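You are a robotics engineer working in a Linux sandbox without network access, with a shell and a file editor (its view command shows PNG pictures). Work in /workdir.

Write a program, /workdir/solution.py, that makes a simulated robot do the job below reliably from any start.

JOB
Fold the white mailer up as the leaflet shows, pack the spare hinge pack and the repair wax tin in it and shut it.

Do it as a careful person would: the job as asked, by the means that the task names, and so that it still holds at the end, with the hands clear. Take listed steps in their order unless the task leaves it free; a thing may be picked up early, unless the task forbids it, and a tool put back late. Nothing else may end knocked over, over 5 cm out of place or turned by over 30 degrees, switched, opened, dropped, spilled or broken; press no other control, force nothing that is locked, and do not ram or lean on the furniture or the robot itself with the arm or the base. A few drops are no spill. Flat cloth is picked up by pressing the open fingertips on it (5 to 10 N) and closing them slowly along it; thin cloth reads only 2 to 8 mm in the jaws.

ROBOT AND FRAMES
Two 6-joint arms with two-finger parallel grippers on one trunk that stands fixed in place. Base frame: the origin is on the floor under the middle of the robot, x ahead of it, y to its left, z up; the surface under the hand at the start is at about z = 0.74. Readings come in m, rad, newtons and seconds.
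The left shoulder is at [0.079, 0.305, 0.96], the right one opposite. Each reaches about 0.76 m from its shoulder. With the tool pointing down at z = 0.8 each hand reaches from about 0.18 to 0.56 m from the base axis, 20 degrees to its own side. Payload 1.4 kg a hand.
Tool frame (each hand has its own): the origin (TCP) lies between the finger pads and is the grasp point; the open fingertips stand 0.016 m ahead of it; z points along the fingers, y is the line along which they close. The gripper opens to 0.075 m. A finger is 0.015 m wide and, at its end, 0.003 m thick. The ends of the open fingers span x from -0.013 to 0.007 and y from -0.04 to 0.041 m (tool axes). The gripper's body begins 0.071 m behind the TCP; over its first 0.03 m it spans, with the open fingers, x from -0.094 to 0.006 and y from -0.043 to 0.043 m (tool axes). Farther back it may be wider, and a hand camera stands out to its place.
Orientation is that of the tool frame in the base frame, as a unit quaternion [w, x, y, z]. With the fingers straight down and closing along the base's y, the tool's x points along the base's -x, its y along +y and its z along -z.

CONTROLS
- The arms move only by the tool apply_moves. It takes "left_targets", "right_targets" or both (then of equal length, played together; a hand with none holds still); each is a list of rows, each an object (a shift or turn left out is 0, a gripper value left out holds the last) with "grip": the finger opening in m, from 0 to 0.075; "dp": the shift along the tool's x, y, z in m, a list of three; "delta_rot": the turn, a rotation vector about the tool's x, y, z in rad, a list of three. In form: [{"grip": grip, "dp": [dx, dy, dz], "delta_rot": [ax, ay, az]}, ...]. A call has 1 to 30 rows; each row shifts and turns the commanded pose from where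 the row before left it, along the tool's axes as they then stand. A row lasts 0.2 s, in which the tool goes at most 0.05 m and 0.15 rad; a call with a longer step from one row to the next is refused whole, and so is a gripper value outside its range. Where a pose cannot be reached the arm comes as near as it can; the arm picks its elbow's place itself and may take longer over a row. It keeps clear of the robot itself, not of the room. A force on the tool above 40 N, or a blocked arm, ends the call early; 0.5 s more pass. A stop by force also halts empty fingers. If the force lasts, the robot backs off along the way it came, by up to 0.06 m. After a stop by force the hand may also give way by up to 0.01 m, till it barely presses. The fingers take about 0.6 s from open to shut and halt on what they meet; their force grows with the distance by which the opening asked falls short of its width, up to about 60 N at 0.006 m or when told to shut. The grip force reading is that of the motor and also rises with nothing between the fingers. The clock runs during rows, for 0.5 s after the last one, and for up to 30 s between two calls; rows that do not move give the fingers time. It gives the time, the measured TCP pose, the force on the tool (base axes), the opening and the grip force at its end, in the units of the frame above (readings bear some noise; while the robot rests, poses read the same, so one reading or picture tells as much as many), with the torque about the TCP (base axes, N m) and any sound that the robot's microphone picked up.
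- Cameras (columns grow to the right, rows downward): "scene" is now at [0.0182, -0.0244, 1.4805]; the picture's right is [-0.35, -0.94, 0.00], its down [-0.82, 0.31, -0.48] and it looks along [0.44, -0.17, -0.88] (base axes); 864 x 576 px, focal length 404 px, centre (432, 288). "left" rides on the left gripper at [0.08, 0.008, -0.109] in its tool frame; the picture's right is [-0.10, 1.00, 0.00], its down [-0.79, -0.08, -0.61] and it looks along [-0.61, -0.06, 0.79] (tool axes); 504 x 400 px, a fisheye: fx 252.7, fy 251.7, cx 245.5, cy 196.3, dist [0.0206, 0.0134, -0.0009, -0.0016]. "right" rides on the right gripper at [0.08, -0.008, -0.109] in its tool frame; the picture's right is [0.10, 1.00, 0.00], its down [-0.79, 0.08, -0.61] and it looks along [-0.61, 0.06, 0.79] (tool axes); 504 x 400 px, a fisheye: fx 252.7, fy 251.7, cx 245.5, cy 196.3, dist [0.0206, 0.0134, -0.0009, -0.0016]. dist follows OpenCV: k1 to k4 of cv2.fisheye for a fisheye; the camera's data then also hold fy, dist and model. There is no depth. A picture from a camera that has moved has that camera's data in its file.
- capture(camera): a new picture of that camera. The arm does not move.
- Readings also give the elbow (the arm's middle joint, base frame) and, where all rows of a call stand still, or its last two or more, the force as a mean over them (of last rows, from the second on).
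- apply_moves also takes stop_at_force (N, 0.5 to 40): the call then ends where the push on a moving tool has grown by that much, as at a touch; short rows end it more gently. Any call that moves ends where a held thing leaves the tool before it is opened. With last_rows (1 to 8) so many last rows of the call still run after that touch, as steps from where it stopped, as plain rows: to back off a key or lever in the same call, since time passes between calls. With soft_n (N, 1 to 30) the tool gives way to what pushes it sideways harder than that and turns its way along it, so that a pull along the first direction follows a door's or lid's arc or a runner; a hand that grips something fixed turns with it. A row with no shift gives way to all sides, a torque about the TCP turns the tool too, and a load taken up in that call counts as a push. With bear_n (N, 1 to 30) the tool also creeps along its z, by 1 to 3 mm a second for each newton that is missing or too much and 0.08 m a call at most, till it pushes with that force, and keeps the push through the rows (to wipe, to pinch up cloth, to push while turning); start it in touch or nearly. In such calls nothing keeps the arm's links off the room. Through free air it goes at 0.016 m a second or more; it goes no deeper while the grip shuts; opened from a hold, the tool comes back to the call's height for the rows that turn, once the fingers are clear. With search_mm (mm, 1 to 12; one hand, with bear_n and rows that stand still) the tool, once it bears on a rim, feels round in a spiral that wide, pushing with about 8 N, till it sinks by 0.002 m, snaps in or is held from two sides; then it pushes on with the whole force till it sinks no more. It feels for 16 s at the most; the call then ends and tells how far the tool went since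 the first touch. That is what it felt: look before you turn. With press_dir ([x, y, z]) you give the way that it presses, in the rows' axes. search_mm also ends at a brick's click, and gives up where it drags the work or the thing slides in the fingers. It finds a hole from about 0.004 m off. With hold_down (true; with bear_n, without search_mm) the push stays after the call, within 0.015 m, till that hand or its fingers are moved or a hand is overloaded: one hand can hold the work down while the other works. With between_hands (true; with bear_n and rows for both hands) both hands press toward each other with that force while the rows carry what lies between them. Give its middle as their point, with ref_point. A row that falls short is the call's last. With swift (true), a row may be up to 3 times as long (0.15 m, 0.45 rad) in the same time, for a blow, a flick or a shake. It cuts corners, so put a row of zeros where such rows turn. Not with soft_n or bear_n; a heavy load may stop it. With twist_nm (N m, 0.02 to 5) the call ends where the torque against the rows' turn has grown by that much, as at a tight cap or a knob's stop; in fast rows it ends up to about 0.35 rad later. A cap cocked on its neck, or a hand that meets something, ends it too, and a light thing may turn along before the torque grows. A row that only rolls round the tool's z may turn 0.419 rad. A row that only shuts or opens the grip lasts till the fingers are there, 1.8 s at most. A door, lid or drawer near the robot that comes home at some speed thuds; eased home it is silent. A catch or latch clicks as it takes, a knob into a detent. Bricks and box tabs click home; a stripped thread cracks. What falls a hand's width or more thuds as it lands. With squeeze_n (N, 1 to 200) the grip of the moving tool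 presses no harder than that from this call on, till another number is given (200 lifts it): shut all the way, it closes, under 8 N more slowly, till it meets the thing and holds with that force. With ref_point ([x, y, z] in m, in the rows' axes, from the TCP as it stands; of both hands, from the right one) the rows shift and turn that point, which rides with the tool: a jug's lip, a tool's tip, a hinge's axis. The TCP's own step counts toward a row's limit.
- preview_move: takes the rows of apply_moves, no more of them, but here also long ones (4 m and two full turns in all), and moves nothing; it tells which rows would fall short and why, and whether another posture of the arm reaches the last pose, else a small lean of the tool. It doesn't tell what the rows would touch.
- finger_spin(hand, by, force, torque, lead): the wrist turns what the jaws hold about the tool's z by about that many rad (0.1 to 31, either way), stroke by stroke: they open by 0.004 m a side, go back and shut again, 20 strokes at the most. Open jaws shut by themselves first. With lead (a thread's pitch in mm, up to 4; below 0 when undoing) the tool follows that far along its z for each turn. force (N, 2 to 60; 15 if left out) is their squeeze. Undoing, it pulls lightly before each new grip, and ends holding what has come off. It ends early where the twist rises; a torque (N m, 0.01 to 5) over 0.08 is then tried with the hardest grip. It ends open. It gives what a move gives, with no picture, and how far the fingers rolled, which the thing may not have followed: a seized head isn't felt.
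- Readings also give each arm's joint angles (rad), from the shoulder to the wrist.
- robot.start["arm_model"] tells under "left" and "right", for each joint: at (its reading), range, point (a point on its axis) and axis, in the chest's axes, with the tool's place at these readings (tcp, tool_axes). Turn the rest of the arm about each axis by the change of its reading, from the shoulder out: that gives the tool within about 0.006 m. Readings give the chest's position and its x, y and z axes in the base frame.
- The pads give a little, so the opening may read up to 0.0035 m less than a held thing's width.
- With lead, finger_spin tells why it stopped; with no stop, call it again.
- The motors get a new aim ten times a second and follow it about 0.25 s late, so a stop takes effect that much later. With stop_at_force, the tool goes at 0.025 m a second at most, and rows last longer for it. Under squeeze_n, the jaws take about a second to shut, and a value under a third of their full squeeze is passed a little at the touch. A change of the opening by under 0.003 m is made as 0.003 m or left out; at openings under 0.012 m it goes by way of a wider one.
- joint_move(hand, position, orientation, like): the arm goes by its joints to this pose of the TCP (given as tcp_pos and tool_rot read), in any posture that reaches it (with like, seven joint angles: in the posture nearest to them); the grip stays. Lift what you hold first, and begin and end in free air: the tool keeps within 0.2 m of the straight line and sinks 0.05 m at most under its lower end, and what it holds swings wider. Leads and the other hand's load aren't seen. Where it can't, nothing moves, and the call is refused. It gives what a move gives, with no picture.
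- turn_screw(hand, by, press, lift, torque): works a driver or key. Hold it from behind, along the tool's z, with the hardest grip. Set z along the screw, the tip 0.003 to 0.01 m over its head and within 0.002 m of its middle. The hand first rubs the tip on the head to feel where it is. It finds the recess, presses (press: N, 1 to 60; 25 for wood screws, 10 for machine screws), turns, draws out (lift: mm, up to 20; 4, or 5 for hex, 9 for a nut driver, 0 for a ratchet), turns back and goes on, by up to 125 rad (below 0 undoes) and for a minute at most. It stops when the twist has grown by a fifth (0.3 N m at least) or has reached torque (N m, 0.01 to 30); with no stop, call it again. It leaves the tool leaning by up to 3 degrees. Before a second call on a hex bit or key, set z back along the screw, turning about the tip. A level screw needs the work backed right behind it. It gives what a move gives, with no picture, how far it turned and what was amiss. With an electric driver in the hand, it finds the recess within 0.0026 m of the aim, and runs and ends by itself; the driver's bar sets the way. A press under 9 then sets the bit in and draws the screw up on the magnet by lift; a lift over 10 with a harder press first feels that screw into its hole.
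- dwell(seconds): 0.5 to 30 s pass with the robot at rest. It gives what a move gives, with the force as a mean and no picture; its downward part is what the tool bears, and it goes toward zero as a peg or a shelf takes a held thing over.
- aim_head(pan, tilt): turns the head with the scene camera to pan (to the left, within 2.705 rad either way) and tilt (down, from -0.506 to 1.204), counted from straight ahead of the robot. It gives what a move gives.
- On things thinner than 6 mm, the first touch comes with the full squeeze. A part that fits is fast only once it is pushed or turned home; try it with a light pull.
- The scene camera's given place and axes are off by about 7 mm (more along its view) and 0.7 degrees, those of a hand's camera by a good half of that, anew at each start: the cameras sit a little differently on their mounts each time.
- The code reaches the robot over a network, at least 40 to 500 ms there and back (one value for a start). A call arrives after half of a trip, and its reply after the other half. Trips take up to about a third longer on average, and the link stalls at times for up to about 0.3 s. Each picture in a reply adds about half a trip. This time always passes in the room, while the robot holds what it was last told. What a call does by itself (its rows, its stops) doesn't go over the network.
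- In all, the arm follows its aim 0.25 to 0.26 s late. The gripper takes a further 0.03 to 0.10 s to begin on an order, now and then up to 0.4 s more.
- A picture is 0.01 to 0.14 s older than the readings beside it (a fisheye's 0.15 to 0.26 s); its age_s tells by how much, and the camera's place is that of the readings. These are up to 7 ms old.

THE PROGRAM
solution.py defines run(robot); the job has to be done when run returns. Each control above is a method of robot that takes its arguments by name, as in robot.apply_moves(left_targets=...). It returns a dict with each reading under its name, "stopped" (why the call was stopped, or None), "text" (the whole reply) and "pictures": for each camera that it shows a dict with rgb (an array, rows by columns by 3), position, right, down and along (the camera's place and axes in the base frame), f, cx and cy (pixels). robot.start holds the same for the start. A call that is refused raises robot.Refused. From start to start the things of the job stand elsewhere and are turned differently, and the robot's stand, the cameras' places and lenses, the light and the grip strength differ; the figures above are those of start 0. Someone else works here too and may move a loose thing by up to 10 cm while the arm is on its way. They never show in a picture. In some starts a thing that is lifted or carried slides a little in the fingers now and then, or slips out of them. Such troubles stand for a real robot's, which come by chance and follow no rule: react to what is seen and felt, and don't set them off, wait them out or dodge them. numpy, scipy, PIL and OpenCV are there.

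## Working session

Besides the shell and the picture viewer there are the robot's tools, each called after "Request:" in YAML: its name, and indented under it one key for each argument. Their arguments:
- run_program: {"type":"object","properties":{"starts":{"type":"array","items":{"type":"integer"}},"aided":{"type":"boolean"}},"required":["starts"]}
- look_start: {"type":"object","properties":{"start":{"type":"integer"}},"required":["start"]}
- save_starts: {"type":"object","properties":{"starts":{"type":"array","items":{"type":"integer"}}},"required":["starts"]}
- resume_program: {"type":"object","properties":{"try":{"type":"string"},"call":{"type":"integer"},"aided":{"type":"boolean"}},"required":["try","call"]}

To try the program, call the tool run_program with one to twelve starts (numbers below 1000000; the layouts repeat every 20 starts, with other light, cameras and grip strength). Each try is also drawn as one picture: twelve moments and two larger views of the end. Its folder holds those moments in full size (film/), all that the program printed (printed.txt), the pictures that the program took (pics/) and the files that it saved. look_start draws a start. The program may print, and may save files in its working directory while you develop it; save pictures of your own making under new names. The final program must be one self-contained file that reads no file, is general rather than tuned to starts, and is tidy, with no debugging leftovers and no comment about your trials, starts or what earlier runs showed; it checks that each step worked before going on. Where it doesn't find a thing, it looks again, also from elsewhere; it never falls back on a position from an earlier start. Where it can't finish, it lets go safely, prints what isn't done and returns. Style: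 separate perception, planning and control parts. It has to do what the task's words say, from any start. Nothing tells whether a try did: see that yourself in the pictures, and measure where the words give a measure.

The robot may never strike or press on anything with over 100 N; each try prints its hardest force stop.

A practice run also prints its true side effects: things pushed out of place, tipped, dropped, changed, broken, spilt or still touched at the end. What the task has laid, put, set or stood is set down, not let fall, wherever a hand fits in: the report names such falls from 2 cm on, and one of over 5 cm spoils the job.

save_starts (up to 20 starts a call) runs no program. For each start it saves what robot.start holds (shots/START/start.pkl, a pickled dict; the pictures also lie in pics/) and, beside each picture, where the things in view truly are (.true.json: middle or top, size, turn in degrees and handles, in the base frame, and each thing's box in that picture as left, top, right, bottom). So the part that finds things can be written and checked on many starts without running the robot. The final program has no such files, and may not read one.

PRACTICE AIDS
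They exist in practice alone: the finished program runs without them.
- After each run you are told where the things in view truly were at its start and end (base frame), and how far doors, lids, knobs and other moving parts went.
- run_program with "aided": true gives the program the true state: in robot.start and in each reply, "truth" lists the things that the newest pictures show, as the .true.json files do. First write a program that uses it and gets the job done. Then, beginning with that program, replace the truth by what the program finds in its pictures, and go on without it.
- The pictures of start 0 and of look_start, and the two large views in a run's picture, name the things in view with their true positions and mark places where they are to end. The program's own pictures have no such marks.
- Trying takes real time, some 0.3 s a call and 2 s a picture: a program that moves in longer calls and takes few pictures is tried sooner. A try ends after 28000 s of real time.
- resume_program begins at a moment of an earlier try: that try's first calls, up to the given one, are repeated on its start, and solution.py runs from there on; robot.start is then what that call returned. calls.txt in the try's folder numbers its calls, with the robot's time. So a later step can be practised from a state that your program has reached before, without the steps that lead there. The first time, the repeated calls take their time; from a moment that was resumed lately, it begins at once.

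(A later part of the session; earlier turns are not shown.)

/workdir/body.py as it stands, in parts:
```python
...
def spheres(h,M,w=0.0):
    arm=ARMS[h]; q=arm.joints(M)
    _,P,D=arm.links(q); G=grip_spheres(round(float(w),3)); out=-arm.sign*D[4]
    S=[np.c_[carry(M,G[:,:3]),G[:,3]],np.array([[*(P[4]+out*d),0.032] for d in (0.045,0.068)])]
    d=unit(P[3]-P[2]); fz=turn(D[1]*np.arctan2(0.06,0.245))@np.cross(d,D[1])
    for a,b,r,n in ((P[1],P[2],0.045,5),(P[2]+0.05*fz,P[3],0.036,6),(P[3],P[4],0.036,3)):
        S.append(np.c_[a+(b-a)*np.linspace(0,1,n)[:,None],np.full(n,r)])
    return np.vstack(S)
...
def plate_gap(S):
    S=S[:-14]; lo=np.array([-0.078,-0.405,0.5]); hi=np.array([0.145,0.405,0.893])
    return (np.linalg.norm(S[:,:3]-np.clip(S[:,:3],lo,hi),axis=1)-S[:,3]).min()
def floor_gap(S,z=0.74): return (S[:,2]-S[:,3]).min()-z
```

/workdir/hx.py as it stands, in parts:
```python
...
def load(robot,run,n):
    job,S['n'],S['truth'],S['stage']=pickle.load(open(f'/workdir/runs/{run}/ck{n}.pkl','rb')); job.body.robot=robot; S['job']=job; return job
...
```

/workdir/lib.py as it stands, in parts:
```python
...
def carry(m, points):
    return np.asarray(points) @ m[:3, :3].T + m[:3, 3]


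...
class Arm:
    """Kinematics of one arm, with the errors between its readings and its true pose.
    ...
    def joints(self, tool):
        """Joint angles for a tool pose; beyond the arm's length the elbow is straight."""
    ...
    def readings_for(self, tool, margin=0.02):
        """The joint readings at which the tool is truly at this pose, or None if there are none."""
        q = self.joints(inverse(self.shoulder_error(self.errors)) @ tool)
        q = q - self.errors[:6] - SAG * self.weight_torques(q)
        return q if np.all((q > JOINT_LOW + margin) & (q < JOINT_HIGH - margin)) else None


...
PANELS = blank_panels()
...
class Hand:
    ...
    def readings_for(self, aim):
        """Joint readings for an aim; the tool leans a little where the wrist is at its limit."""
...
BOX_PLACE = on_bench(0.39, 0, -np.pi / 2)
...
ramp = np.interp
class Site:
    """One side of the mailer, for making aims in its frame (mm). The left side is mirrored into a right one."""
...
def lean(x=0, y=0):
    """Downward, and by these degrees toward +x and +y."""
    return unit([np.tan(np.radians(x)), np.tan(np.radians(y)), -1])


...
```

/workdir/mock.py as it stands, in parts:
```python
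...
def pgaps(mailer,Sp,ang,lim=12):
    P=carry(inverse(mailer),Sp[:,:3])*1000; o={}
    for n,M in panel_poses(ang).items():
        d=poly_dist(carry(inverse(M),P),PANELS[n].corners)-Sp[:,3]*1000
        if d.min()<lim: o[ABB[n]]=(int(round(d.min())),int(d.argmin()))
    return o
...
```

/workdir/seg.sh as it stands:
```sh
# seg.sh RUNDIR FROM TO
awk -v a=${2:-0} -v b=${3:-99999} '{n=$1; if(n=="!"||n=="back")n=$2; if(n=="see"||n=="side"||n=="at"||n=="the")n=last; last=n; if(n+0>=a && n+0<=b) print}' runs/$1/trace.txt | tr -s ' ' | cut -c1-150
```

```bash
cd /workdir; sh seg.sh 083_start24 540 700; echo; for s in 14 15 23 28 33; do echo "== $s"; grep -A22 "r roll_side" runs/083_start$s/trace.txt | head -19 | tr -s ' ' | cut -c1-130 | grep -v "l\[" ; done
```

```text
 540 m4 l[134,37,28] m[1,3,2] P[0,0,0] F[0,-4,2] w0.0 g44 
 see 392,-1,-90(0,1,-1) m55 B75? lbe99?
550 l push_front_ear 168
 552 m0 r[64,-69,103] m[2,-1,0] P[0,0,0] F[0,1,3] w34.5 g0 
 553 m1 r[62,-68,51] m[0,0,0] P[0,0,0] F[0,1,2] w34.5 g0 
 554 m2 r[61,-67,43] m[-1,1,0] P[0,0,0] F[1,2,5] w2.4 g58 
 555 m3 r[61,-67,43] m[-1,0,0] P[0,0,-6] F[5,-4,7] w2.4 g57 
 557 m0 l[125,-111,98] m[2,-2,1] P[0,0,0] F[1,1,2] w0.0 g44 
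 558 m1 l[124,-110,46] m[1,-1,1] P[0,0,0] F[0,0,1] w0.0 g44 
 559 m2 l[72,-49,38] m[0,-8,0] P[-1,-2,0] F[0,5,-1] w0.0 g44 
 560 m3 l[71,-51,37] m[6,1,0] P[0,-2,0] F[0,7,-1] w0.0 g44 
 561 m4 l[130,-26,80] m[0,3,2] P[0,0,0] F[0,0,-2] w0.0 g44 
 see 393,-1,-92(0,1,-1) m63 B75? lfe102?
571 l straighten_back_wall
 573 m0 l[93,-2,117] m[0,-6,-1] P[0,0,0] F[3,-3,1] w35.0 g0 
 574 m1 l[98,27,62] m[0,-2,1] P[0,0,0] F[0,1,3] w35.0 g0 
 575 m2 l[98,28,52] m[0,-4,-2] P[0,0,0] F[-2,0,4] w2.0 g57 
 576 m3 l[105,14,39] m[1,-5,-3] P[0,0,-8] F[-2,4,5] w2.0 g57 
 see 394,-1,-91(-0,0,-1) m63 B90?
582 r lift_side
 584 m0 l[64,-68,103] m[2,-2,0] P[0,0,0] F[1,1,2] w34.1 g0 
 585 m1 l[62,-66,52] m[0,0,1] P[0,0,0] F[1,1,2] w34.1 g0 
 586 m2 l[62,-66,43] m[0,0,0] P[0,0,0] F[2,0,8] w2.4 g57 
 587 m3 l[63,-67,43] m[1,-1,0] P[0,0,-6] F[2,0,12] w2.4 g57 
 588 m0 l[68,-67,48] m[0,0,0] P[0,0,-2] F[-4,3,0] w2.4 g57 
 590 m0 r[276,-9,75] m[4,-4,-3] P[0,0,0] F[0,-1,2] w0.0 g44 
 592 m1 r[272,-5,26] m[1,0,0] P[0,0,0] F[1,1,2] w0.0 g43 
 593 m2 r[231,-6,17] m[0,-1,-1] P[0,0,0] F[1,4,-2] w0.0 g44 
 594 m3 r[177,2,106] m[0,7,8] P[-1,0,1] F[2,4,1] w25.5 g0 
 595 m4 r[262,-5,57] m[-1,0,0] P[0,0,0] F[-2,-4,0] w0.0 g41 
 596 m0 l[63,-65,43] m[1,1,0] P[0,0,-2] F[4,-3,3] w2.4 g57 
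 see 395,0,-91(-0,-1,-1) m53 ro9? rt13
606 r roll_side
 608 m0 l[64,-49,90] m[3,-6,-2] P[0,0,0] F[0,0,2] w0.0 g44 
 609 m1 l[46,-4,11] m[0,0,1] P[0,0,0] F[2,-4,2] w0.0 g44 
 610 m2 l[45,-2,7] m[0,-2,4] P[0,0,-3] F[4,-7,10] w0.0 g44 
 611 m3 l[45,-3,6] m[0,-3,3] P[0,0,-8] F[3,-4,14] w0.0 g44 
 612 m4 l[46,-5,4] m[1,-5,1] P[0,0,-18] F[4,-5,24] w0.0 g44 
 614 m0 r[274,-9,81] m[3,-4,-3] P[0,0,0] F[0,1,1] w0.0 g42 
 616 m1 r[272,-4,32] m[1,1,0] P[0,0,0] F[0,0,2] w0.0 g42 
 617 m2 r[232,-6,22] m[2,-1,-1] P[0,0,0] F[3,3,-2] w0.0 g41 
 618 m3 r[113,-3,122] m[-3,2,2] P[-1,0,0] F[3,-4,1] w68.2 g0 
 619 m4 r[62,-5,69] m[6,0,0] P[-1,0,-3] F[4,0,8] w68.2 g0 
 620 m5 r[60,-1,59] m[1,4,16] P[0,0,-2] F[3,-4,17] w54.1 g0 
 621 m6 r[70,-2,53] m[-2,3,35] P[0,0,0] F[4,-11,32] w44.4 g28 
 see 397,-2,-90(0,-1,-0) m45 rbe88? ro51(55) rt52(20) ri33(59)
631 r roll_side
 633 m0 l[62,-46,90] m[1,-3,-2] P[0,0,0] F[0,0,3] w0.0 g44 
 634 m1 l[48,-4,10] m[1,-1,0] P[0,0,0] F[2,-4,1] w0.0 g44 
 635 m2 l[46,-3,7] m[1,-3,4] P[0,0,-3] F[4,-6,10] w0.0 g44 
 636 m3 l[46,-3,6] m[1,-3,3] P[0,0,-8] F[4,-7,14] w0.0 g43 
 637 m4 l[47,-5,4] m[2,-5,1] P[0,0,-18] F[3,-5,26] w0.0 g44 
 639 m0 r[174,-7,93] m[1,-2,-1] P[0,0,0] F[0,1,2] w70.2 g0 
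 641 m1 r[156,-4,52] m[0,1,0] P[0,0,0] F[1,0,3] w70.2 g0 
 642 m2 r[112,-5,58] m[2,0,0] P[-3,0,0] F[6,-4,3] w72.2 g11 
 643 m3 r[108,-4,59] m[-1,1,1] P[-2,0,0] F[5,-2,1] w62.3 g56 
 644 m4 r[62,-5,52] m[-10,0,34] P[0,0,0] F[1,-11,27] w60.7 g48 
 see 398,-4,-90(-0,-1,-0) m42 ro51(57) rt52(4) ri48(64)
654 r roll_side
 656 m0 l[62,-47,91] m[1,-4,-1] P[0,0,0] F[1,1,3] w0.0 g44 
 657 m1 l[47,-4,10] m[1,-1,0] P[0,0,0] F[2,-4,1] w0.0 g44 
 658 m2 l[46,-3,7] m[1,-2,4] P[0,0,-3] F[4,-6,10] w0.0 g44 
 659 m3 l[46,-3,6] m[1,-3,3] P[0,0,-8] F[3,-6,14] w0.0 g44 
 660 m4 l[47,-5,4] m[2,-5,1] P[0,0,-18] F[3,-6,24] w0.0 g44 
 662 m0 r[172,-7,94] m[-1,-2,0] P[0,0,0] F[-1,1,2] w71.9 g0 
 663 m1 r[157,-6,52] m[1,-1,0] P[0,0,0] F[0,1,3] w71.9 g0 
 664 m2 r[114,-8,57] m[4,-3,-1] P[-3,0,0] F[4,-2,-4] w73.0 g8 
 665 m3 r[108,-7,60] m[-2,-2,2] P[-2,0,0] F[4,-4,3] w65.1 g56 
 666 m4 r[80,-6,51] m[7,-1,33] P[0,0,0] F[2,-10,32] w65.1 g56 
 see 400,-5,-90(1,-1,0) m61 B79? rbe86? ro51(57) rt51(4) ri24(64)
676 l straighten_back_wall
 678 m0 l[92,-8,112] m[1,-6,-2] P[0,0,0] F[3,-4,0] w35.0 g0 
 680 m1 l[95,26,59] m[-1,1,1] P[0,0,0] F[2,-5,1] w35.0 g0 
 681 m2 l[97,29,51] m[0,1,0] P[0,0,0] F[2,-3,1] w2.0 g57 
 682 m3 l[106,17,40] m[1,-2,-3] P[0,0,-8] F[-2,2,5] w2.0 g57 
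 see 405,-7,-85(-1,0,-0) m44 B84? ro45? rt50(3) ri24(64)
688 l hold_front_wall
 690 m0 l[66,-68,103] m[4,-1,0] P[0,0,0] F[0,0,1] w34.1 g0 
 691 m1 l[64,-67,51] m[2,0,0] P[0,0,0] F[1,0,2] w34.1 g0 
 692 m2 l[63,-67,43] m[1,0,0] P[0,0,0] F[0,1,6] w2.4 g57 
 693 m3 l[75,-75,46] m[0,2,0] P[0,0,0] F[-3,2,-3] w2.4 g57 
 694 m4 l[78,-78,43] m[2,-1,0] P[0,0,-6] F[0,-1,11] w2.4 g57 
 see 390,-0,-90(0,-0,-1) m50 F90? rw29? ro39(44) rt48(3) ri24(64)
700 r roll_side

== 14
612 r roll_side
 622 m0 r[275,-9,78] m[4,-4,-3] P[0,0,0] F[0,1,2] w0.0 g46 
 624 m1 r[272,-5,28] m[1,0,0] P[0,0,0] F[0,-1,2] w0.0 g47 
 625 m2 r[232,-6,20] m[1,-1,-1] P[0,0,0] F[1,3,-2] w0.0 g46 
 626 m3 r[111,-3,122] m[-5,2,3] P[-1,0,0] F[3,-3,0] w71.2 g0 
 627 m4 r[56,-6,68] m[0,-1,-1] P[-1,0,-3] F[2,1,3] w68.0 g0 
 628 m5 r[61,-6,42] m[2,-1,-1] P[0,0,-2] F[0,1,5] w54.0 g0 
 629 m6 r[71,-2,23] m[-2,3,5] P[0,0,0] F[-1,-1,4] w39.5 g1 
 630 m7 r[94,-1,17] m[0,4,5] P[0,0,0] F[2,-3,3] w30.9 g2 
 632 m0 r[101,-2,17] m[-5,3,4] P[0,0,0] F[-2,2,-2] w8.6 g28 
 633 m1 r[105,-7,18] m[0,-2,-1] P[0,0,0] F[0,0,-2] w11.8 g0 
 634 m2 r[106,-7,18] m[0,-2,-1] P[0,0,0] F[-1,-1,0] w9.0 g10 
 635 m3 r[106,-10,15] m[0,-5,-2] P[0,0,-8] F[-2,0,12] w9.2 g10 
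== 15
492 r roll_side
 503 m0 r[274,-11,80] m[4,-6,-1] P[0,0,0] F[-1,-1,2] w0.0 g44 
 505 m1 r[271,-4,29] m[0,1,0] P[0,0,0] F[1,0,2] w0.0 g43 
 506 m2 r[232,-6,19] m[1,-1,-2] P[0,0,0] F[2,3,-2] w0.0 g43 
 507 m3 r[112,-2,122] m[-4,3,3] P[-2,0,0] F[3,-5,0] w71.1 g0 
 508 m4 r[55,-6,65] m[0,-1,-3] P[-2,0,-3] F[1,1,4] w67.8 g0 
 509 m5 r[61,-6,42] m[2,-1,-1] P[0,0,-2] F[-1,1,4] w54.6 g0 
 510 m6 r[72,-1,23] m[-1,4,5] P[0,0,0] F[0,-1,5] w39.4 g2 
 511 m7 r[95,0,15] m[1,5,3] P[0,0,0] F[3,-3,3] w30.8 g2 
 513 m0 r[98,1,16] m[-7,6,3] P[0,0,0] F[-3,2,0] w8.8 g26 
 514 m1 r[103,-4,16] m[-3,1,-2] P[0,0,0] F[0,0,-4] w11.7 g0 
 515 m2 r[103,-4,17] m[-2,1,-2] P[0,0,0] F[0,0,0] w9.2 g9 
 516 m3 r[103,-8,13] m[-3,-3,-3] P[0,0,-8] F[-3,1,10] w9.2 g9 
== 23
456 r roll_side
 466 m0 r[273,-8,78] m[1,-3,0] P[0,0,0] F[1,1,2] w0.0 g41 
 467 m1 r[272,-4,28] m[0,1,2] P[0,0,0] F[0,0,3] w0.0 g41 
 468 m2 r[232,-5,20] m[1,0,2] P[0,0,0] F[2,4,-2] w0.0 g41 
 469 m3 r[111,-3,125] m[-5,2,5] P[-2,0,0] F[4,-4,0] w70.1 g0 
 470 m4 r[53,-4,69] m[-3,1,0] P[-2,0,-3] F[2,1,3] w70.1 g0 
 471 m5 r[61,-4,44] m[2,1,1] P[0,0,-2] F[0,0,6] w54.1 g0 
 472 m6 r[71,-2,26] m[-2,3,7] P[0,0,0] F[-1,-2,5] w39.7 g1 
 473 m7 r[94,0,19] m[0,5,7] P[0,0,0] F[3,-3,4] w30.7 g2 
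 475 m0 r[98,0,19] m[-8,4,6] P[0,0,0] F[-3,1,-1] w9.0 g23 
 476 m1 r[102,-5,19] m[-3,-1,0] P[0,0,0] F[-1,1,-4] w11.8 g0 
 477 m2 r[103,-6,19] m[-3,-1,0] P[0,0,0] F[-2,1,-1] w8.6 g34 
 478 m3 r[103,-7,18] m[-2,-2,1] P[0,0,-8] F[4,-6,12] w8.6 g34 
== 28
620 r roll_side
 629 m0 r[272,-14,79] m[2,-9,-4] P[0,0,0] F[0,-2,1] w0.0 g45 
 630 m1 r[272,-5,32] m[2,0,1] P[0,0,0] F[0,0,2] w0.0 g46 
 631 m2 r[231,-6,25] m[0,-1,2] P[0,0,0] F[3,3,-1] w0.0 g46 
 632 m3 r[112,-3,123] m[-3,2,4] P[-1,0,0] F[3,-3,0] w71.0 g0 
 633 m4 r[55,-5,67] m[-1,0,-2] P[-1,0,-3] F[-1,1,3] w68.1 g0 
 634 m5 r[61,-5,44] m[2,0,1] P[0,0,-2] F[0,0,4] w54.0 g0 
 635 m6 r[72,-2,24] m[-1,3,6] P[0,0,0] F[0,0,6] w39.6 g2 
 636 m7 r[95,0,18] m[1,6,6] P[0,0,0] F[3,-3,5] w30.3 g2 
 638 m0 r[99,-1,18] m[-6,4,6] P[0,0,0] F[-4,3,-1] w8.9 g32 
 639 m1 r[104,-6,20] m[-2,-1,1] P[0,0,0] F[-1,0,-3] w11.8 g0 
 640 m2 r[104,-6,20] m[-2,-1,1] P[0,0,0] F[0,0,0] w9.2 g11 
 ! 641 heard: click, click
== 33
514 r roll_side
 522 m0 r[273,-11,76] m[2,-6,-3] P[0,0,0] F[0,0,2] w0.0 g39 
 523 m1 r[272,-4,28] m[1,1,1] P[0,0,0] F[0,0,2] w0.0 g39 
 524 m2 r[231,-6,18] m[0,-1,-1] P[0,0,0] F[2,4,-3] w0.0 g39 
 525 m3 r[109,-3,123] m[-7,2,4] P[-1,0,0] F[4,-3,1] w71.1 g0 
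 526 m4 r[55,-6,68] m[-1,-1,-1] P[-1,0,-3] F[1,2,4] w67.8 g0 
 527 m5 r[60,-5,43] m[1,0,0] P[0,0,-2] F[1,0,4] w54.0 g0 
 528 m6 r[73,-2,25] m[1,3,7] P[0,0,0] F[0,-1,5] w37.2 g2 
 529 m7 r[95,-2,18] m[1,3,6] P[0,0,0] F[3,-3,3] w30.9 g1 
 531 m0 r[95,0,18] m[-10,5,5] P[0,0,0] F[-3,3,-1] w8.7 g32 
 532 m1 r[101,-6,19] m[-5,-1,0] P[0,0,0] F[-2,0,-3] w11.7 g0 
 533 m2 r[101,-6,20] m[-4,-1,1] P[0,0,0] F[0,0,0] w9.3 g10 
 ! 534 heard: click, click
```

```bash
cd /workdir; ls runs/083_start24 | tr '\n' ' '; ls runs/083_start24/pics | head -80 | tr '\n' ' '; cat full.py; cat po.py
```

```text
calls.txt ck228.pkl ck257.pkl ck298.pkl ck311.pkl ck343.pkl ck375.pkl ck408.pkl ck423.pkl ck446.pkl ck468.pkl ck481.pkl ck506.pkl ck528.pkl ck550.pkl ck571.pkl ck582.pkl ck606.pkl ck631.pkl ck654.pkl ck676.pkl ck688.pkl ck700.pkl ck724.pkl ck735.pkl ck746.pkl ck771.pkl ck782.pkl ck793.pkl ck806.pkl ck830.pkl ck841.pkl ck852.pkl ck874.pkl ck885.pkl ck918.pkl film film.png o0228.pkl o0257.pkl o0298.pkl o0311.pkl o0343.pkl o0375.pkl o0408.pkl o0423.pkl o0446.pkl o0468.pkl o0481.pkl o0506.pkl o0528.pkl o0550.pkl o0571.pkl o0582.pkl o0606.pkl o0631.pkl o0654.pkl o0676.pkl o0688.pkl o0700.pkl o0724.pkl o0735.pkl o0746.pkl o0771.pkl o0782.pkl o0793.pkl o0806.pkl o0830.pkl o0841.pkl o0852.pkl o0874.pkl o0885.pkl o0918.pkl o0952.pkl pics printed.txt solution.py trace.txt 000_left.json 000_left.png 000_right.json 000_right.png 000_scene.json 000_scene.png 006_scene.json 006_scene.png 008_right.json 008_right.png 011_right.json 011_right.png 014_right.json 014_right.png 017_right.json 017_right.png 019_right.json 019_right.png 022_right.json 022_right.png 024_right.json 024_right.png 027_right.json 027_right.png 033_left.json 033_left.png 035_left.json 035_left.png 038_left.json 038_left.png 041_left.json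 041_left.png 043_left.json 043_left.png 046_left.json 046_left.png 048_left.json 048_left.png 051_left.json 051_left.png 055_scene.json 055_scene.png 056_scene.json 056_scene.png 069_scene.json 069_scene.png 070_scene.json 070_scene.png 082_scene.json 082_scene.png 083_scene.json 083_scene.png 097_scene.json 097_scene.png 111_scene.json 111_scene.png 121_scene.json 121_scene.png 134_scene.json 134_scene.png 144_scene.json 144_scene.png 157_scene.json 157_scene.png 167_scene.json 167_scene.png 181_scene.json 181_scene.png 194_scene.json 194_scene.png 207_scene.json 207_scene.png 220_scene.json 220_scene.png 221_scene.json 221_scene.png 223_right.json 223_right.png 225_right.json 225_right.png import sys; sys.path.insert(0,'/workdir')
from hx import *
@guard
def run(robot):
    stages(new(robot))
"""re-run observe on saved pictures: po.py 'glob'..."""
import sys,pickle,glob,time
from hx import *
def draw(P,place,folds,s=2,box=(280,130,590,370)):
    im=cv2.resize(P.rgb[box[1]:box[3],box[0]:box[2],::-1].copy(),None,fx=s,fy=s,interpolation=cv2.INTER_CUBIC)
    e,dark=seen_edges(P,place,folds)
    for p,d in zip(edge_pixels(P,place,folds,e)[0],dark): cv2.circle(im,tuple(np.round((p-box[:2]+.5)*s-.5).astype(int)),1,(0,0,255) if d else (255,0,0),-1)
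    return im
def get(f):
    d=pickle.load(open(f,'rb')); P=Picture(d); P.place=d['head']
    B=np.unpackbits(d['blind']).reshape(P.blue.shape)
    T={k:d['truth'][v]['now'] for k,v in TRUE.items() if v in d['truth'] and d['truth'][v]['n']>=d['n']}
    return d,P,B,T
def redo(f,quiet=False):
    d,P,B,T=get(f); ch=d['changed']; t=time.time()
    pl,A,m=follow_mailer(P,B,d['place'],[{**d['before'],**g} for g in (*d['guesses'],{})],ch,[n for n in d['before'] if n not in d['locked']])
    c=d['truth'].get('white mailer')
    if not quiet: print(f[5:8],f.split('start')[1][:-4],f"{time.time()-t:.1f}s",c and f"{pl[0,3]*1000-c['centre'][0]*1000:.0f},{pl[1,3]*1000-c['centre'][1]*1000:.0f},{np.degrees(yaw_of(pl))-c['yaw']:.0f}",f"m{m*100:.0f}",' '.join(f"{ABB[k]}{a:.0f}"+(f"({T[k]:.0f})" if k in T else '?') for k,a in A.items() if k in ch or k=='base' and a or abs(a-T.get(k,a))>4))
    return d,P,B,pl,A
if __name__=='__main__':
    ims=[]
    for f in sorted(sum((glob.glob(g) for g in sys.argv[1:]),[])):
        d,P,B,pl,A=redo(f)
        w=np.repeat((whiteness(P)*(1-B)*127+128).astype(np.uint8)[...,None],3,2)
        ims.append(np.vstack([draw(P,pl,A),cv2.resize(w[130:370,280:590],None,fx=2,fy=2)]))
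    cv2.imwrite('tmp/m.png',np.hstack(ims[:3]))
```

```bash
cd /workdir; cat > tmp/v.py <<'E'
import sys,pickle,cv2,numpy as np
ims=[]
for f in sys.argv[1:]:
    d=pickle.load(open('runs/'+f+'.pkl','rb'))
    im=cv2.resize(d['rgb'][150:360,400:600,::-1].copy(),None,fx=3,fy=3,interpolation=cv2.INTER_CUBIC)
    cv2.putText(im,f,(5,20),0,0.6,(0,0,255),2); ims.append(im)
    print(f,{k:round(v['now']) for k,v in d['truth'].items() if 'now' in v and ('right' in k or 'back' in k or 'front' in k or k=='lid')},{k:round(v) for k,v in d['folds'].items() if 'left' not in k})
cv2.imwrite('tmp/m.png',np.hstack(ims))
E
python tmp/v.py 083_start24/o0606 083_start28/o0620 083_start24/o0631
```

```text
083_start24/o0606 {'right lid wing': 1, 'lid': 0, 'right back ear': -4, 'back wall': 0, 'right outer wall': 0, 'right wall top': 13, 'right inner wall': 4, 'front wall': 0, 'left back ear': 0, 'right front ear': -34, 'left front ear': -35} {'base': 0, 'front': 90, 'back': 90, 'lid': -7, 'tuck': -1, 'right_wing': 24, 'right_front_ear': 94, 'right_back_ear': 91, 'right_outer': 9, 'right_top': 13, 'right_inner': 2}
083_start28/o0620 {'lid': 0, 'left back ear': 0, 'right inner wall': 4, 'right wall top': 15, 'right front ear': 93, 'back wall': 0, 'left front ear': 92, 'front wall': 0, 'right back ear': -5, 'right outer wall': 7, 'right lid wing': 1} {'base': 0, 'front': 88, 'back': 86, 'lid': 0, 'tuck': -1, 'right_wing': -1, 'right_front_ear': 93, 'right_back_ear': 93, 'right_outer': 8, 'right_top': 14, 'right_inner': 3}
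083_start24/o0631 {'right lid wing': 1, 'lid': 0, 'right back ear': -4, 'back wall': 0, 'right outer wall': 55, 'right wall top': 20, 'right inner wall': 59, 'front wall': 0, 'left back ear': 0, 'right front ear': -34, 'left front ear': -35} {'base': 0, 'front': 90, 'back': 89, 'lid': -7, 'tuck': -1, 'right_wing': 24, 'right_front_ear': 94, 'right_back_ear': 88, 'right_outer': 51, 'right_top': 52, 'right_inner': 33}
```

View /workdir/tmp/m.png

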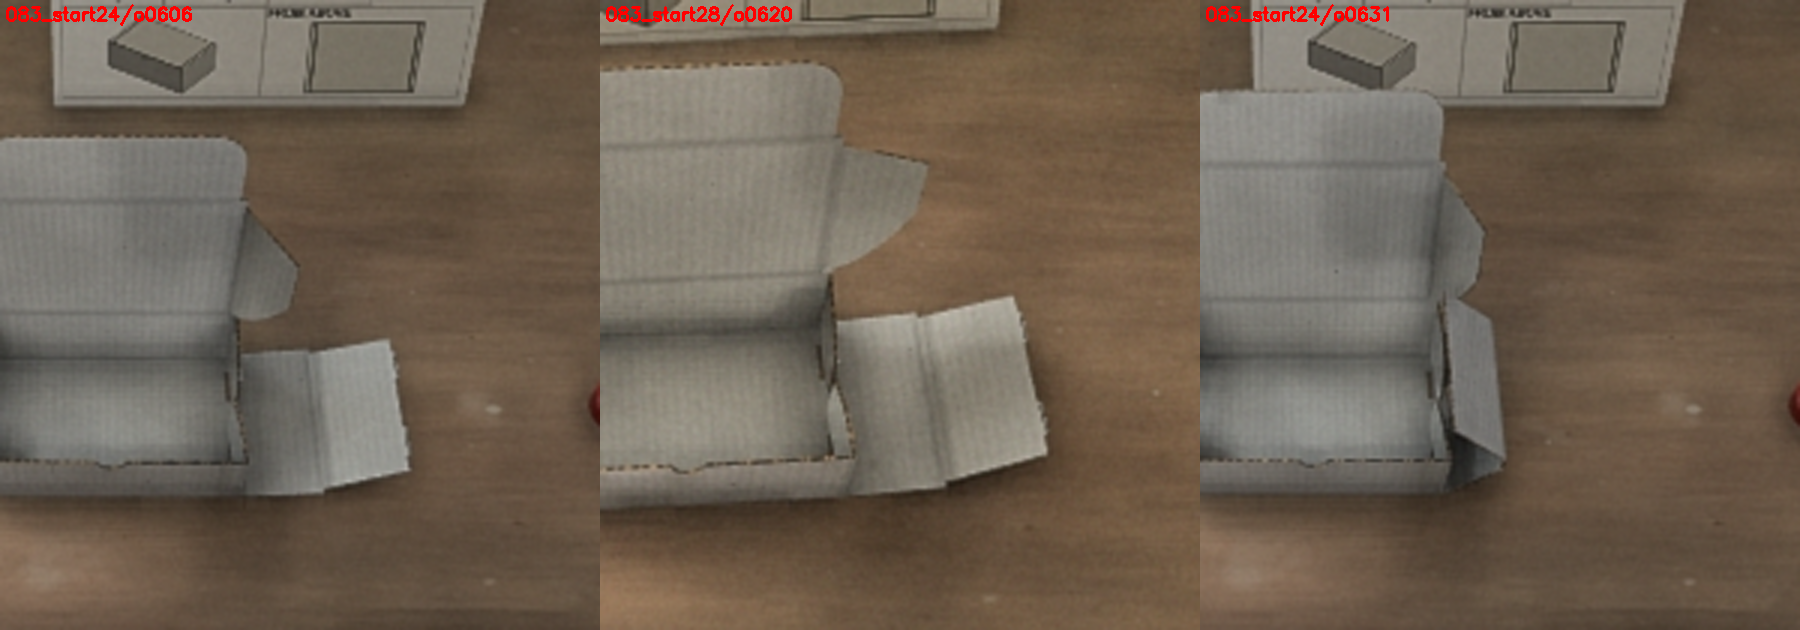

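```bash
cd /workdir; for s in 24 14 28 15 23 33; do echo "== $s"; awk '/push_back_ear/{p=1} p{print} /see/{p=0}' runs/083_start$s/trace.txt | tr -s ' ' | cut -c1-130 | grep -v "w2\.\|w34\|w35\|w33\| m0 " ; done
```

```text
== 24
423 r push_back_ear 168
 432 m1 r[148,95,13] m[1,-1,-1] P[0,0,0] F[0,-1,2] w0.0 g41 
 434 m2 r[60,52,25] m[-8,11,8] P[-1,2,0] F[3,-2,1] w0.0 g41 
 435 m3 r[55,64,24] m[-6,10,8] P[0,2,0] F[2,-4,2] w0.0 g42 
 436 m4 r[134,30,18] m[0,0,0] P[0,0,0] F[0,-3,2] w0.0 g42 
 see 394,7,-87(0,0,-0) m65 B85? rbe31?
446 r push_back_ear
 454 m1 r[155,66,17] m[0,0,2] P[0,0,0] F[1,1,1] w0.0 g42 
 456 m2 r[60,54,28] m[-7,13,10] P[-1,2,0] F[3,-3,2] w0.0 g42 
 457 m3 r[54,66,27] m[-7,12,10] P[0,2,0] F[2,-3,2] w0.0 g41 
 458 m4 r[133,30,19] m[0,0,0] P[0,0,0] F[0,-4,1] w0.0 g41 
 see 397,11,-86(-0,0,-1) m61 B79? rw13? rbe31?
481 r push_back_ear
 484 m1 l[63,-67,52] m[1,0,1] P[0,0,0] F[0,0,2] w36.1 g0 
 492 m1 r[156,67,16] m[1,0,0] P[0,0,0] F[1,3,-2] w0.0 g42 
 494 m2 r[62,53,29] m[-6,10,8] P[-1,2,0] F[4,-3,2] w0.0 g42 
 495 m3 r[55,65,27] m[-6,9,9] P[0,2,0] F[2,-4,2] w0.0 g41 
 496 m4 r[133,34,25] m[0,3,2] P[0,0,0] F[-1,-3,2] w0.0 g42 
 see 391,-1,-89(0,0,-0) m55 B72? rbe91?
528 l push_back_ear 168
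 536 m1 l[144,103,6] m[1,0,1] P[0,0,0] F[0,-1,2] w0.0 g44 
 538 m2 l[61,51,29] m[-7,6,6] P[-1,2,-1] F[3,-3,2] w0.0 g43 
 539 m3 l[58,65,25] m[-4,8,6] P[0,2,-1] F[2,-4,4] w0.0 g44 
 540 m4 l[134,37,28] m[1,3,2] P[0,0,0] F[0,-4,2] w0.0 g44 
 see 392,-1,-90(0,1,-1) m55 B75? lbe99?
== 14
397 r push_back_ear 168
 405 m1 r[147,96,12] m[-1,1,1] P[0,0,0] F[0,-1,2] w0.0 g42 
 407 m2 r[59,52,29] m[-9,10,9] P[-1,2,0] F[3,-3,1] w0.0 g42 
 408 m3 r[56,66,26] m[-6,11,9] P[0,2,0] F[2,-3,2] w0.0 g42 
 409 m4 r[133,31,22] m[0,0,0] P[0,0,0] F[0,-4,1] w0.0 g42 
 see 387,11,-90(0,4,-1) m74 B80? rw13? rbe28?
419 r push_back_ear
 430 m1 r[155,70,13] m[0,0,-2] P[0,0,0] F[0,0,-1] w0.0 g41 
 432 m2 r[65,49,24] m[-3,6,4] P[-1,2,0] F[3,-3,1] w0.0 g42 
 433 m3 r[59,61,21] m[-3,5,3] P[0,2,0] F[3,-4,2] w0.0 g42 
 434 m4 r[134,31,20] m[1,-1,-2] P[0,0,0] F[0,-3,1] w0.0 g42 
 see 388,12,-90(0,4,-1) m72 B75? rbe88?
480 l push_back_ear 168
 488 m1 l[146,101,8] m[1,1,2] P[0,0,0] F[1,-1,2] w0.0 g46 
 490 m2 l[59,57,33] m[-9,12,11] P[-1,2,0] F[3,-2,1] w0.0 g46 
 491 m3 l[54,69,29] m[-7,12,10] P[0,2,-1] F[2,-3,1] w0.0 g46 
 492 m4 l[132,37,28] m[-1,3,2] P[0,0,0] F[0,-3,2] w0.0 g46 
 see 378,-12,-91(0,4,-0) m80 B83? lw6? lbe27?
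520 l push_back_ear
 529 m1 l[155,69,14] m[0,-1,-1] P[0,0,0] F[-1,-5,1] w0.0 g46 
 531 m2 l[60,52,28] m[-8,10,8] P[-1,2,0] F[3,-3,1] w0.0 g46 
 532 m3 l[52,63,25] m[-9,7,7] P[0,2,0] F[1,-5,2] w0.0 g46 
 533 m4 l[131,32,23] m[-2,1,1] P[0,0,0] F[0,-4,1] w0.0 g46 
 see 381,2,-90(0,4,-0) m73 B66? lbe97?
== 28
468 r push_back_ear 168
 476 m1 r[147,95,13] m[0,-1,0] P[0,0,0] F[0,1,1] w0.0 g46 
 478 m2 r[61,52,28] m[-7,11,10] P[-1,2,0] F[3,-3,2] w0.0 g46 
 479 m3 r[54,63,26] m[-8,9,9] P[0,2,0] F[2,-4,1] w0.0 g46 
 480 m4 r[132,30,20] m[-1,1,2] P[0,0,0] F[-1,-3,1] w0.0 g47 
 see 384,4,-89(-2,2,-1) m56 B87? rbe26?
490 r push_back_ear
 500 m1 r[155,68,15] m[-1,-1,-1] P[0,0,0] F[-1,-4,1] w0.0 g46 
 502 m2 r[63,50,22] m[-5,10,5] P[-1,2,0] F[4,-3,2] w0.0 g46 
 503 m3 r[56,61,21] m[-6,8,5] P[0,2,0] F[2,-4,1] w0.0 g46 
 504 m4 r[133,29,16] m[0,0,-2] P[0,0,0] F[0,-3,1] w0.0 g46 
 see 383,4,-89(-2,2,-1) m53 B76? rbe92?
537 l push_back_ear 168
 548 m1 l[143,100,3] m[0,-3,-3] P[0,0,0] F[1,6,-2] w0.0 g46 
 550 m2 l[62,49,26] m[-6,5,5] P[-1,2,0] F[3,-4,2] w0.0 g46 
 551 m3 l[56,61,23] m[-6,4,4] P[0,2,0] F[1,-5,2] w0.0 g46 
 552 m4 l[131,30,24] m[-2,-2,0] P[0,0,0] F[0,-3,1] w0.0 g46 
 see 379,4,-88(-2,2,-0) m60 B73? lbe93?
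== 15
367 r push_back_ear 168
 376 m1 r[148,94,12] m[-1,0,-1] P[0,0,0] F[-1,-5,2] w0.0 g44 
 378 m2 r[60,49,25] m[-8,8,7] P[-1,2,0] F[3,-2,1] w0.0 g43 
 379 m3 r[55,62,23] m[-6,8,6] P[0,2,0] F[2,-3,2] w0.0 g43 
 380 m4 r[133,30,20] m[0,1,0] P[0,0,0] F[0,-4,1] w0.0 g42 
 see 388,-0,-91(-1,6,-1) m57 B75? rbe91?
411 l push_back_ear 168
 419 m1 l[146,100,7] m[1,0,1] P[0,0,0] F[0,-1,2] w0.0 g43 
 421 m2 l[60,53,30] m[-8,8,8] P[-1,2,0] F[3,-3,1] w0.0 g43 
 422 m3 l[54,65,26] m[-7,8,7] P[0,2,-1] F[1,-5,1] w0.0 g43 
 423 m4 l[132,37,27] m[-1,3,2] P[0,0,0] F[0,-4,2] w0.0 g43 
 see 388,-0,-91(-1,6,0) m57 B70? lbe92?
== 23
309 r push_back_ear 168
 318 m1 r[148,96,13] m[0,0,1] P[0,0,0] F[1,-1,2] w0.0 g37 
 320 m2 r[60,53,28] m[-8,11,9] P[-1,2,0] F[3,-3,2] w0.0 g36 
 321 m3 r[52,64,29] m[-10,10,11] P[0,2,0] F[2,-4,2] w0.0 g36 
 322 m4 r[132,32,22] m[-1,1,2] P[0,0,0] F[1,-3,1] w0.0 g37 
 see 386,-1,-91(-1,-1,0) m50 B72? rbe91?
375 l push_back_ear 168
 385 m1 l[145,98,6] m[-2,0,0] P[0,0,0] F[1,2,2] w0.0 g40 
 387 m2 l[61,53,30] m[-7,8,7] P[-1,2,0] F[3,-3,2] w0.0 g41 
 388 m3 l[55,65,26] m[-7,8,7] P[0,2,-1] F[3,-5,2] w0.0 g41 
 389 m4 l[134,37,27] m[0,3,1] P[0,0,0] F[0,-4,2] w0.0 g40 
 see 389,-3,-91(-1,-2,0) m60 B73? lbe96?
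== 33
373 r push_back_ear 168
 382 m1 r[147,96,12] m[0,0,0] P[0,0,0] F[1,1,2] w0.0 g36 
 384 m2 r[62,50,26] m[-6,9,7] P[-1,2,0] F[3,-2,2] w0.0 g35 
 385 m3 r[57,63,25] m[-5,8,8] P[0,2,0] F[2,-4,2] w0.0 g36 
 386 m4 r[133,31,19] m[0,1,0] P[0,0,0] F[0,-3,1] w0.0 g36 
 see 391,-1,-90(-1,1,-0) m80 B75? rbe90?
419 l push_back_ear 168
 431 m1 l[144,99,4] m[0,-2,-2] P[0,0,0] F[0,3,-3] w0.0 g40 
 433 m2 l[62,53,29] m[-6,9,7] P[-1,2,0] F[3,-3,1] w0.0 g39 
 434 m3 l[56,65,27] m[-5,9,8] P[0,2,-1] F[2,-3,3] w0.0 g39 
 435 m4 l[133,35,26] m[0,2,1] P[0,0,0] F[-1,-4,2] w0.0 g39 
 see 397,0,-89(-1,1,0) m74 B73? lbe99?
```

```bash
cd /workdir; cat body.py; cat t5.py; cat mock.py | head -80; cat tmp/plans.py
```

```text
"""sphere model of the arm"""
from lib import *
from functools import lru_cache
@lru_cache(None)
def grip_spheres(w=0.0):
    S=[]
    for s in (-1,1):
        for z,xs,r,y in ((12,(-3,),4,2),(2,(-3,),5,3),(-10,(-2,-13),6,4),(-22,(-3,-16,-28),8,5),(-36,(-5,-22,-40),10,8),(-52,(-7,-30,-62),12,13)):
            S+=[(x,s*(y+w*500),z,r) for x in xs]
    S+=[(x,y,-84,16) for x in (-78,-44,-10) for y in (-28,0,28)]
    S+=[(-44,0,z,31) for z in (-105,-130,-160)]
    S+=[(x,0,-127,12) for x in (0,25,50,70)]+[(92,0,-120,19)]
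    return np.array(S,float)/1000
ARMS={h:Arm(h) for h in SIDES}
NAMES=['f%d'%z for s in (0,1) for z,n in ((4,1),(14,1),(26,2),(38,3),(52,3),(68,3)) for _ in range(n)]+['body']*9+['mot']*3+['stalk']*4+['cam']+['q5']*2+['arm']*14
def spheres(h,M,w=0.0):
    arm=ARMS[h]; q=arm.joints(M)
    _,P,D=arm.links(q); G=grip_spheres(round(float(w),3)); out=-arm.sign*D[4]
    S=[np.c_[carry(M,G[:,:3]),G[:,3]],np.array([[*(P[4]+out*d),0.032] for d in (0.045,0.068)])]
    d=unit(P[3]-P[2]); fz=turn(D[1]*np.arctan2(0.06,0.245))@np.cross(d,D[1])
    for a,b,r,n in ((P[1],P[2],0.045,5),(P[2]+0.05*fz,P[3],0.036,6),(P[3],P[4],0.036,3)):
        S.append(np.c_[a+(b-a)*np.linspace(0,1,n)[:,None],np.full(n,r)])
    return np.vstack(S)
def gap(A,Bs): return (np.linalg.norm(A[:,None,:3]-Bs[None,:,:3],axis=-1)-A[:,None,3]-Bs[None,:,3]).min()
def plate_gap(S):
    S=S[:-14]; lo=np.array([-0.078,-0.405,0.5]); hi=np.array([0.145,0.405,0.893])
    return (np.linalg.norm(S[:,:3]-np.clip(S[:,:3],lo,hi),axis=1)-S[:,3]).min()
def floor_gap(S,z=0.74): return (S[:,2]-S[:,3]).min()-z
from mock import *
exec(open('tmp/plans.py').read())
"""offline dry run of the stages: prints clearances of every move"""
import sys, traceback, lib, body
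from lib import *
ABB={n:(''.join(w[0] for w in n.split('_')) if '_' in n else n[0].upper()) for n in PANELS}; ABB['base']='O'
def poly_dist(P,corners):
    c=np.array(corners,float); d=np.roll(c,-1,0)-c
    t=np.clip(((P[:,None,:2]-c)*d).sum(-1)/(d*d).sum(-1),0,1)
    e=np.where(within(c,P),0,np.linalg.norm(P[:,None,:2]-c-t[...,None]*d,axis=-1).min(1))
    return np.hypot(e,np.maximum(np.abs(P[:,2]-1.5)-1.5,0))
def pgaps(mailer,Sp,ang,lim=12):
    P=carry(inverse(mailer),Sp[:,:3])*1000; o={}
    for n,M in panel_poses(ang).items():
        d=poly_dist(carry(inverse(M),P),PANELS[n].corners)-Sp[:,3]*1000
        if d.min()<lim: o[ABB[n]]=(int(round(d.min())),int(d.argmin()))
    return o
REC={h:[] for h in SIDES}; IGN=set(); LIM=[10]; J=[None]; ROWS=[0]
_lead=Hand.lead
def lead(self,q):
    REC[self.name].append((self.arm.true_tool(q),self.grip,q)); return _lead(self,q)
TAG=['']
def send(self,steps,**k):
    job=J[0]; n=max(map(len,REC.values())); worst={}; ROWS[0]+=n
    def note(k,v,what=''):
        if k not in worst or v<worst[k][0]: worst[k]=(v,what)
    for i in range(n):
        Sp={h:body.spheres(h,*(REC[h][min(i,len(REC[h])-1)][:2] if REC[h] else (hand.tool(),hand.grip))) for h,hand in self.hands.items()}
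        note('hands',body.gap(*Sp.values())*1000-5)
        for h in steps:
            q=REC[h][min(i,len(REC[h])-1)][2]; m=np.minimum(q-JOINT_LOW,JOINT_HIGH-q); note(h[0]+'q',m.min()*100+5,f'q{m.argmin()+1}')
            note(h[0]+'plate',body.plate_gap(Sp[h])*1000-15); note(h[0]+'floor',body.floor_gap(Sp[h][Sp[h][:,3]>.0075])*1000+5)
            for p,(d,j) in pgaps(job.mailer,Sp[h],job.folds,LIM[0]).items():
                if p not in IGN and (d<-3 or body.NAMES[j] not in('f4','f14','f26')) and not(p=='O' and d>-5): note(h[0]+':'+p,d,body.NAMES[j]+f'@{i}/{n}')
    off={'hands':5,'rplate':15,'lplate':15,'rfloor':-5,'lfloor':-5,'rq':-5,'lq':-5}
    f=traceback.extract_stack(); where=[x.name for x in f if x.name in('go','back_off','play','pack')]
    out=' '.join(f'{k}={v+off.get(k,0):.0f}{w and "("+w+")"}' for k,(v,w) in worst.items() if v<LIM[0])
    if out: print('   ',where[-1] if where[-1]!='play' else TAG[0],'|',out)
    for h in steps: REC[h].clear(); self.hands[h].q=self.hands[h].goal.copy(); self.hands[h].width=self.hands[h].grip
_play=Body.play
def play(self,name,moves):
    for i,m in enumerate(moves):
        TAG[0]=f'm{i}'; _play(self,name,[replace(m,jaws=(-1,1))])
def mock(place=BOX_PLACE,**folds):
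    Hand.lead=lead; Body.send=send; Body.settle=Body.anchor=lambda *a,**k:None; Body.play=play; Hand.take_up_load=lambda *a:None
    class R:
        start={f'{h}_{k}':v for h,s in SIDES.items() for k,v in (('tool_rot',[0,0,1,0]),('tcp_pos',[.3,-.3*s,.95]),('width',0),('joint angles',[]))}
    job=Job(R); J[0]=job; job.mailer=place; job.folds.update(folds)
    for hand in job.hands.values(): hand.q=np.array(PARKED); hand.start_afresh()
    return job
def sides(*names): return {f'{s}_{p}':90 for s in names for p in('outer','top','inner','front_ear','back_ear')}
def trial(title,steps,ignore,place=BOX_PLACE,after={},**folds):
    if len(sys.argv)>1 and not any(title.startswith(a) for a in sys.argv[1:]): return
    job=mock(place,**folds); IGN.clear(); IGN.update(ignore.split()); print(title); ROWS[0]=0
    ret=job.retire
    def retire(*a): job.folds.update(after); IGN.clear(); ret(*a)
    job.retire=retire
    job.work(*steps)
A=WALL_PLACES['front']; B=WALL_PLACES['back']; L,R_='left','right'
trial('lift front',[(L,hold_flat,*LIFT_HOLD['front']),(R_,lift_wall,'front')],'rfe F',A,after=dict(front=20))
trial('push front',[(L,hold_flat,*PUSH_HOLD['front']),(R_,push_front_wall,155)],'F',A,front=20,after=dict(front=88))
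W_=dict(front=88,right_front_ear=-22,left_front_ear=-25)
trial('shift1',[(L,hold_front_wall,B)],'F',A,**W_)
trial('lift back',[(L,hold_flat,*LIFT_HOLD['back']),(R_,lift_wall,'back')],'rbe B',B,after=dict(back=23),**W_)
trial('push back',[(L,hold_flat,*PUSH_HOLD['back']),(R_,push_back_wall,155)],'L B rw',B,back=23,after=dict(back=84),**W_)
W_['back']=82
trial('shift2',[(L,hold_front_wall,BOX_PLACE)],'F',B,**W_)
trial('back ear',[(L,hold_front_wall),(R_,push_back_ear,170)],'rbe F',after=dict(right_back_ear=93,back=72),**W_)
W_['right_back_ear']=93; W_['back']=72
trial('front ear',[(L,hold_front_wall),(R_,push_front_ear,170)],'rfe F',after=dict(right_front_ear=93),**W_)
W_.update({f'{s}_{w}_ear':93 for s in SIDES for w in('front','back')})
H=(L,hold_floor); ROLL=[H,(R_,roll_side),(L,leave_floor),(R_,pinch_side)]
trial('straighten',[(R_,straighten_back_wall)],'rbe',after=dict(back=85),**W_)
W_['back']=85
trial('lift side',[(L,hold_front_wall),(L,tip_box,7),(R_,lift_side),(L,tip_box,0)],'ri F',after=dict(right_outer=13),**W_)
trial('roll side',ROLL,'ri ro rt rfe rbe',right_outer=13,after=sides('right'),**W_)
trial('reroll',ROLL,'ri ro rt rfe rbe',right_outer=50,right_top=56,right_inner=50,after=sides('right'),**W_)
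trial('reroll2',ROLL,'ri ro rt rfe rbe',right_outer=46,right_top=45,right_inner=5,after=sides('right'),**W_)
W_.update(sides('right','left'),back=88)
trial('seat',[(R_,seat_side)],'rt',**W_)
trial('lock',[(R_,lock_side)],'rt ri ro',**W_)
for th,yaw in ((PACK,0),(PACK,1),(PACK,-1.2),(TIN,0)):
  trial('pack',[(th.hand,lambda s:put_in(s,grasp(J[0].hands[th.hand].arm,on_bench(.41,-.43*SIDES[th.hand],yaw),th),th))],'',**W_)
trial('aside',[(R_,put_aside)],'',**W_)
trial('wing',[(R_,hold_front_wall),(L,push_wing,170)],'lw F',after=dict(left_wing=93),**W_)
W_.update(left_wing=93,right_wing=93)
trial('tuck',[(L,hold_side_wall),(R_,bend_tuck,85)],'T',after=dict(tuck=45),**W_)
trial('shut',[(L,hold_side_wall),(R_,shut_lid)],'T L lw rw',tuck=45,after=dict(lid=91,tuck=98),**W_)
trial('reshut',[(L,hold_side_wall),(R_,shut_lid)],'T L lw rw',tuck=58,lid=48,after=dict(lid=91,tuck=98),**W_)
trial('view',[(R_,side_view)],'',tuck=98,lid=90,**W_)
```

```bash
cd /workdir; cat > tmp/ear.py <<'E'
import sys; sys.path.insert(0,'/workdir')
from mock import *
def table(on,angles,side='right',B=86,**f):
    folds=dict.fromkeys(PANELS,0.0); folds.update(front=90,back=B,right_front_ear=-25,left_front_ear=-25,**f)
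    site=Site(BOX_PLACE,side,folds); arm=Arm(side)
    for a in angles:
        aim=on(site,a); q=arm.readings_for(aim.tool,0.0)
        if q is None: print(a,'unreach',arm.joints(aim.tool)); continue
        Sp=body.spheres(side,aim.tool,aim.grip or 0)
        g=pgaps(BOX_PLACE,Sp,{**folds,side+'_back_ear':a},35)
        print(a,np.round(q,2),f'plate{body.plate_gap(Sp)*1000:.0f} floor{body.floor_gap(Sp[Sp[:,3]>.0075])*1000:.0f}',' '.join(f'{k}={d}{body.NAMES[j]}' for k,(d,j) in g.items() if k not in('O',)))
def old(site,angle):
    panel = site.panel("back_ear", back_ear=angle)
    point = carry(panel, (ramp(angle, [0, 90], [155, 150]), 80.4, ramp(angle, [90, 150], [-8, -3])))
    along = lean(ramp(angle, [30, 80, 130], [-46, -34, -18]), ramp(angle, [0, 60, 130], [-3, 24, 32]))
    camera = (ramp(angle, [45, 130], [0, 1]), ramp(angle, [45, 130], [-1, -0.2]), 0)
    return site.aim(point, along, camera)
np.set_printoptions(precision=2,suppress=True,linewidth=200)
if __name__=='__main__': table(old,[-22,0,15,30,45,60,75,90,105,120,135,150,168])
E
python tmp/ear.py
```

```text
-22 [0.05 1.1  1.24 0.81 0.76 0.03] plate231 floor28 rbe=-5f26 ro=25f4 rt=34f14
0 [0.03 1.03 1.37 0.76 0.76 0.01] plate213 floor29 rbe=1f26 ro=12f4 rt=19f4 ri=22f14
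15 [0.03 0.91 1.62 0.52 0.77 0.09] plate189 floor30 rbe=3f26 ro=10f4 rt=16f4 ri=19f14
30 [0.04 0.81 1.83 0.29 0.78 0.18] plate166 floor31 rbe=4f4 ro=11f4 rt=18f14 ri=22f14
45 [0.08 0.7  2.03 0.06 0.87 0.3 ] plate143 floor33 rw=31body rbe=4f4 ro=12f4 rt=23f14 ri=27f14
60 [ 0.16  0.59  2.2  -0.16  1.    0.25] plate125 floor35 rw=11body rbe=4f4 ro=13f4 rt=30f14 ri=34f26
75 [ 0.25  0.52  2.27 -0.22  1.12  0.05] plate122 floor37 rw=10body rbe=4f4 ro=14f4
90 [ 0.38  0.48  2.31 -0.26  1.28 -0.24] plate134 floor40 L=31f68 rw=12body rbe=3f38 ro=15f4
105 [ 0.51  0.47  2.32 -0.27  1.44 -0.53] plate156 floor40 F=23body L=34body rw=34body rfe=24body rbe=0f38 ro=16f4
120 [ 0.62  0.5   2.29 -0.27  1.59 -0.74] plate159 floor39 F=14body rfe=16body rbe=1f38 ro=22f4
135 [ 0.67  0.54  2.23 -0.24  1.68 -0.83] plate157 floor39 F=14body B=31f4 rfe=20body rbe=2f4 ro=31f4
150 [ 0.68  0.57  2.17 -0.21  1.68 -0.82] plate167 floor38 F=21body B=22f4 rfe=30body rbe=0f4
168 [ 0.67  0.61  2.1  -0.18  1.67 -0.83] plate179 floor37 F=32body B=9f4 L=24f38 rw=32body rbe=0f4
```

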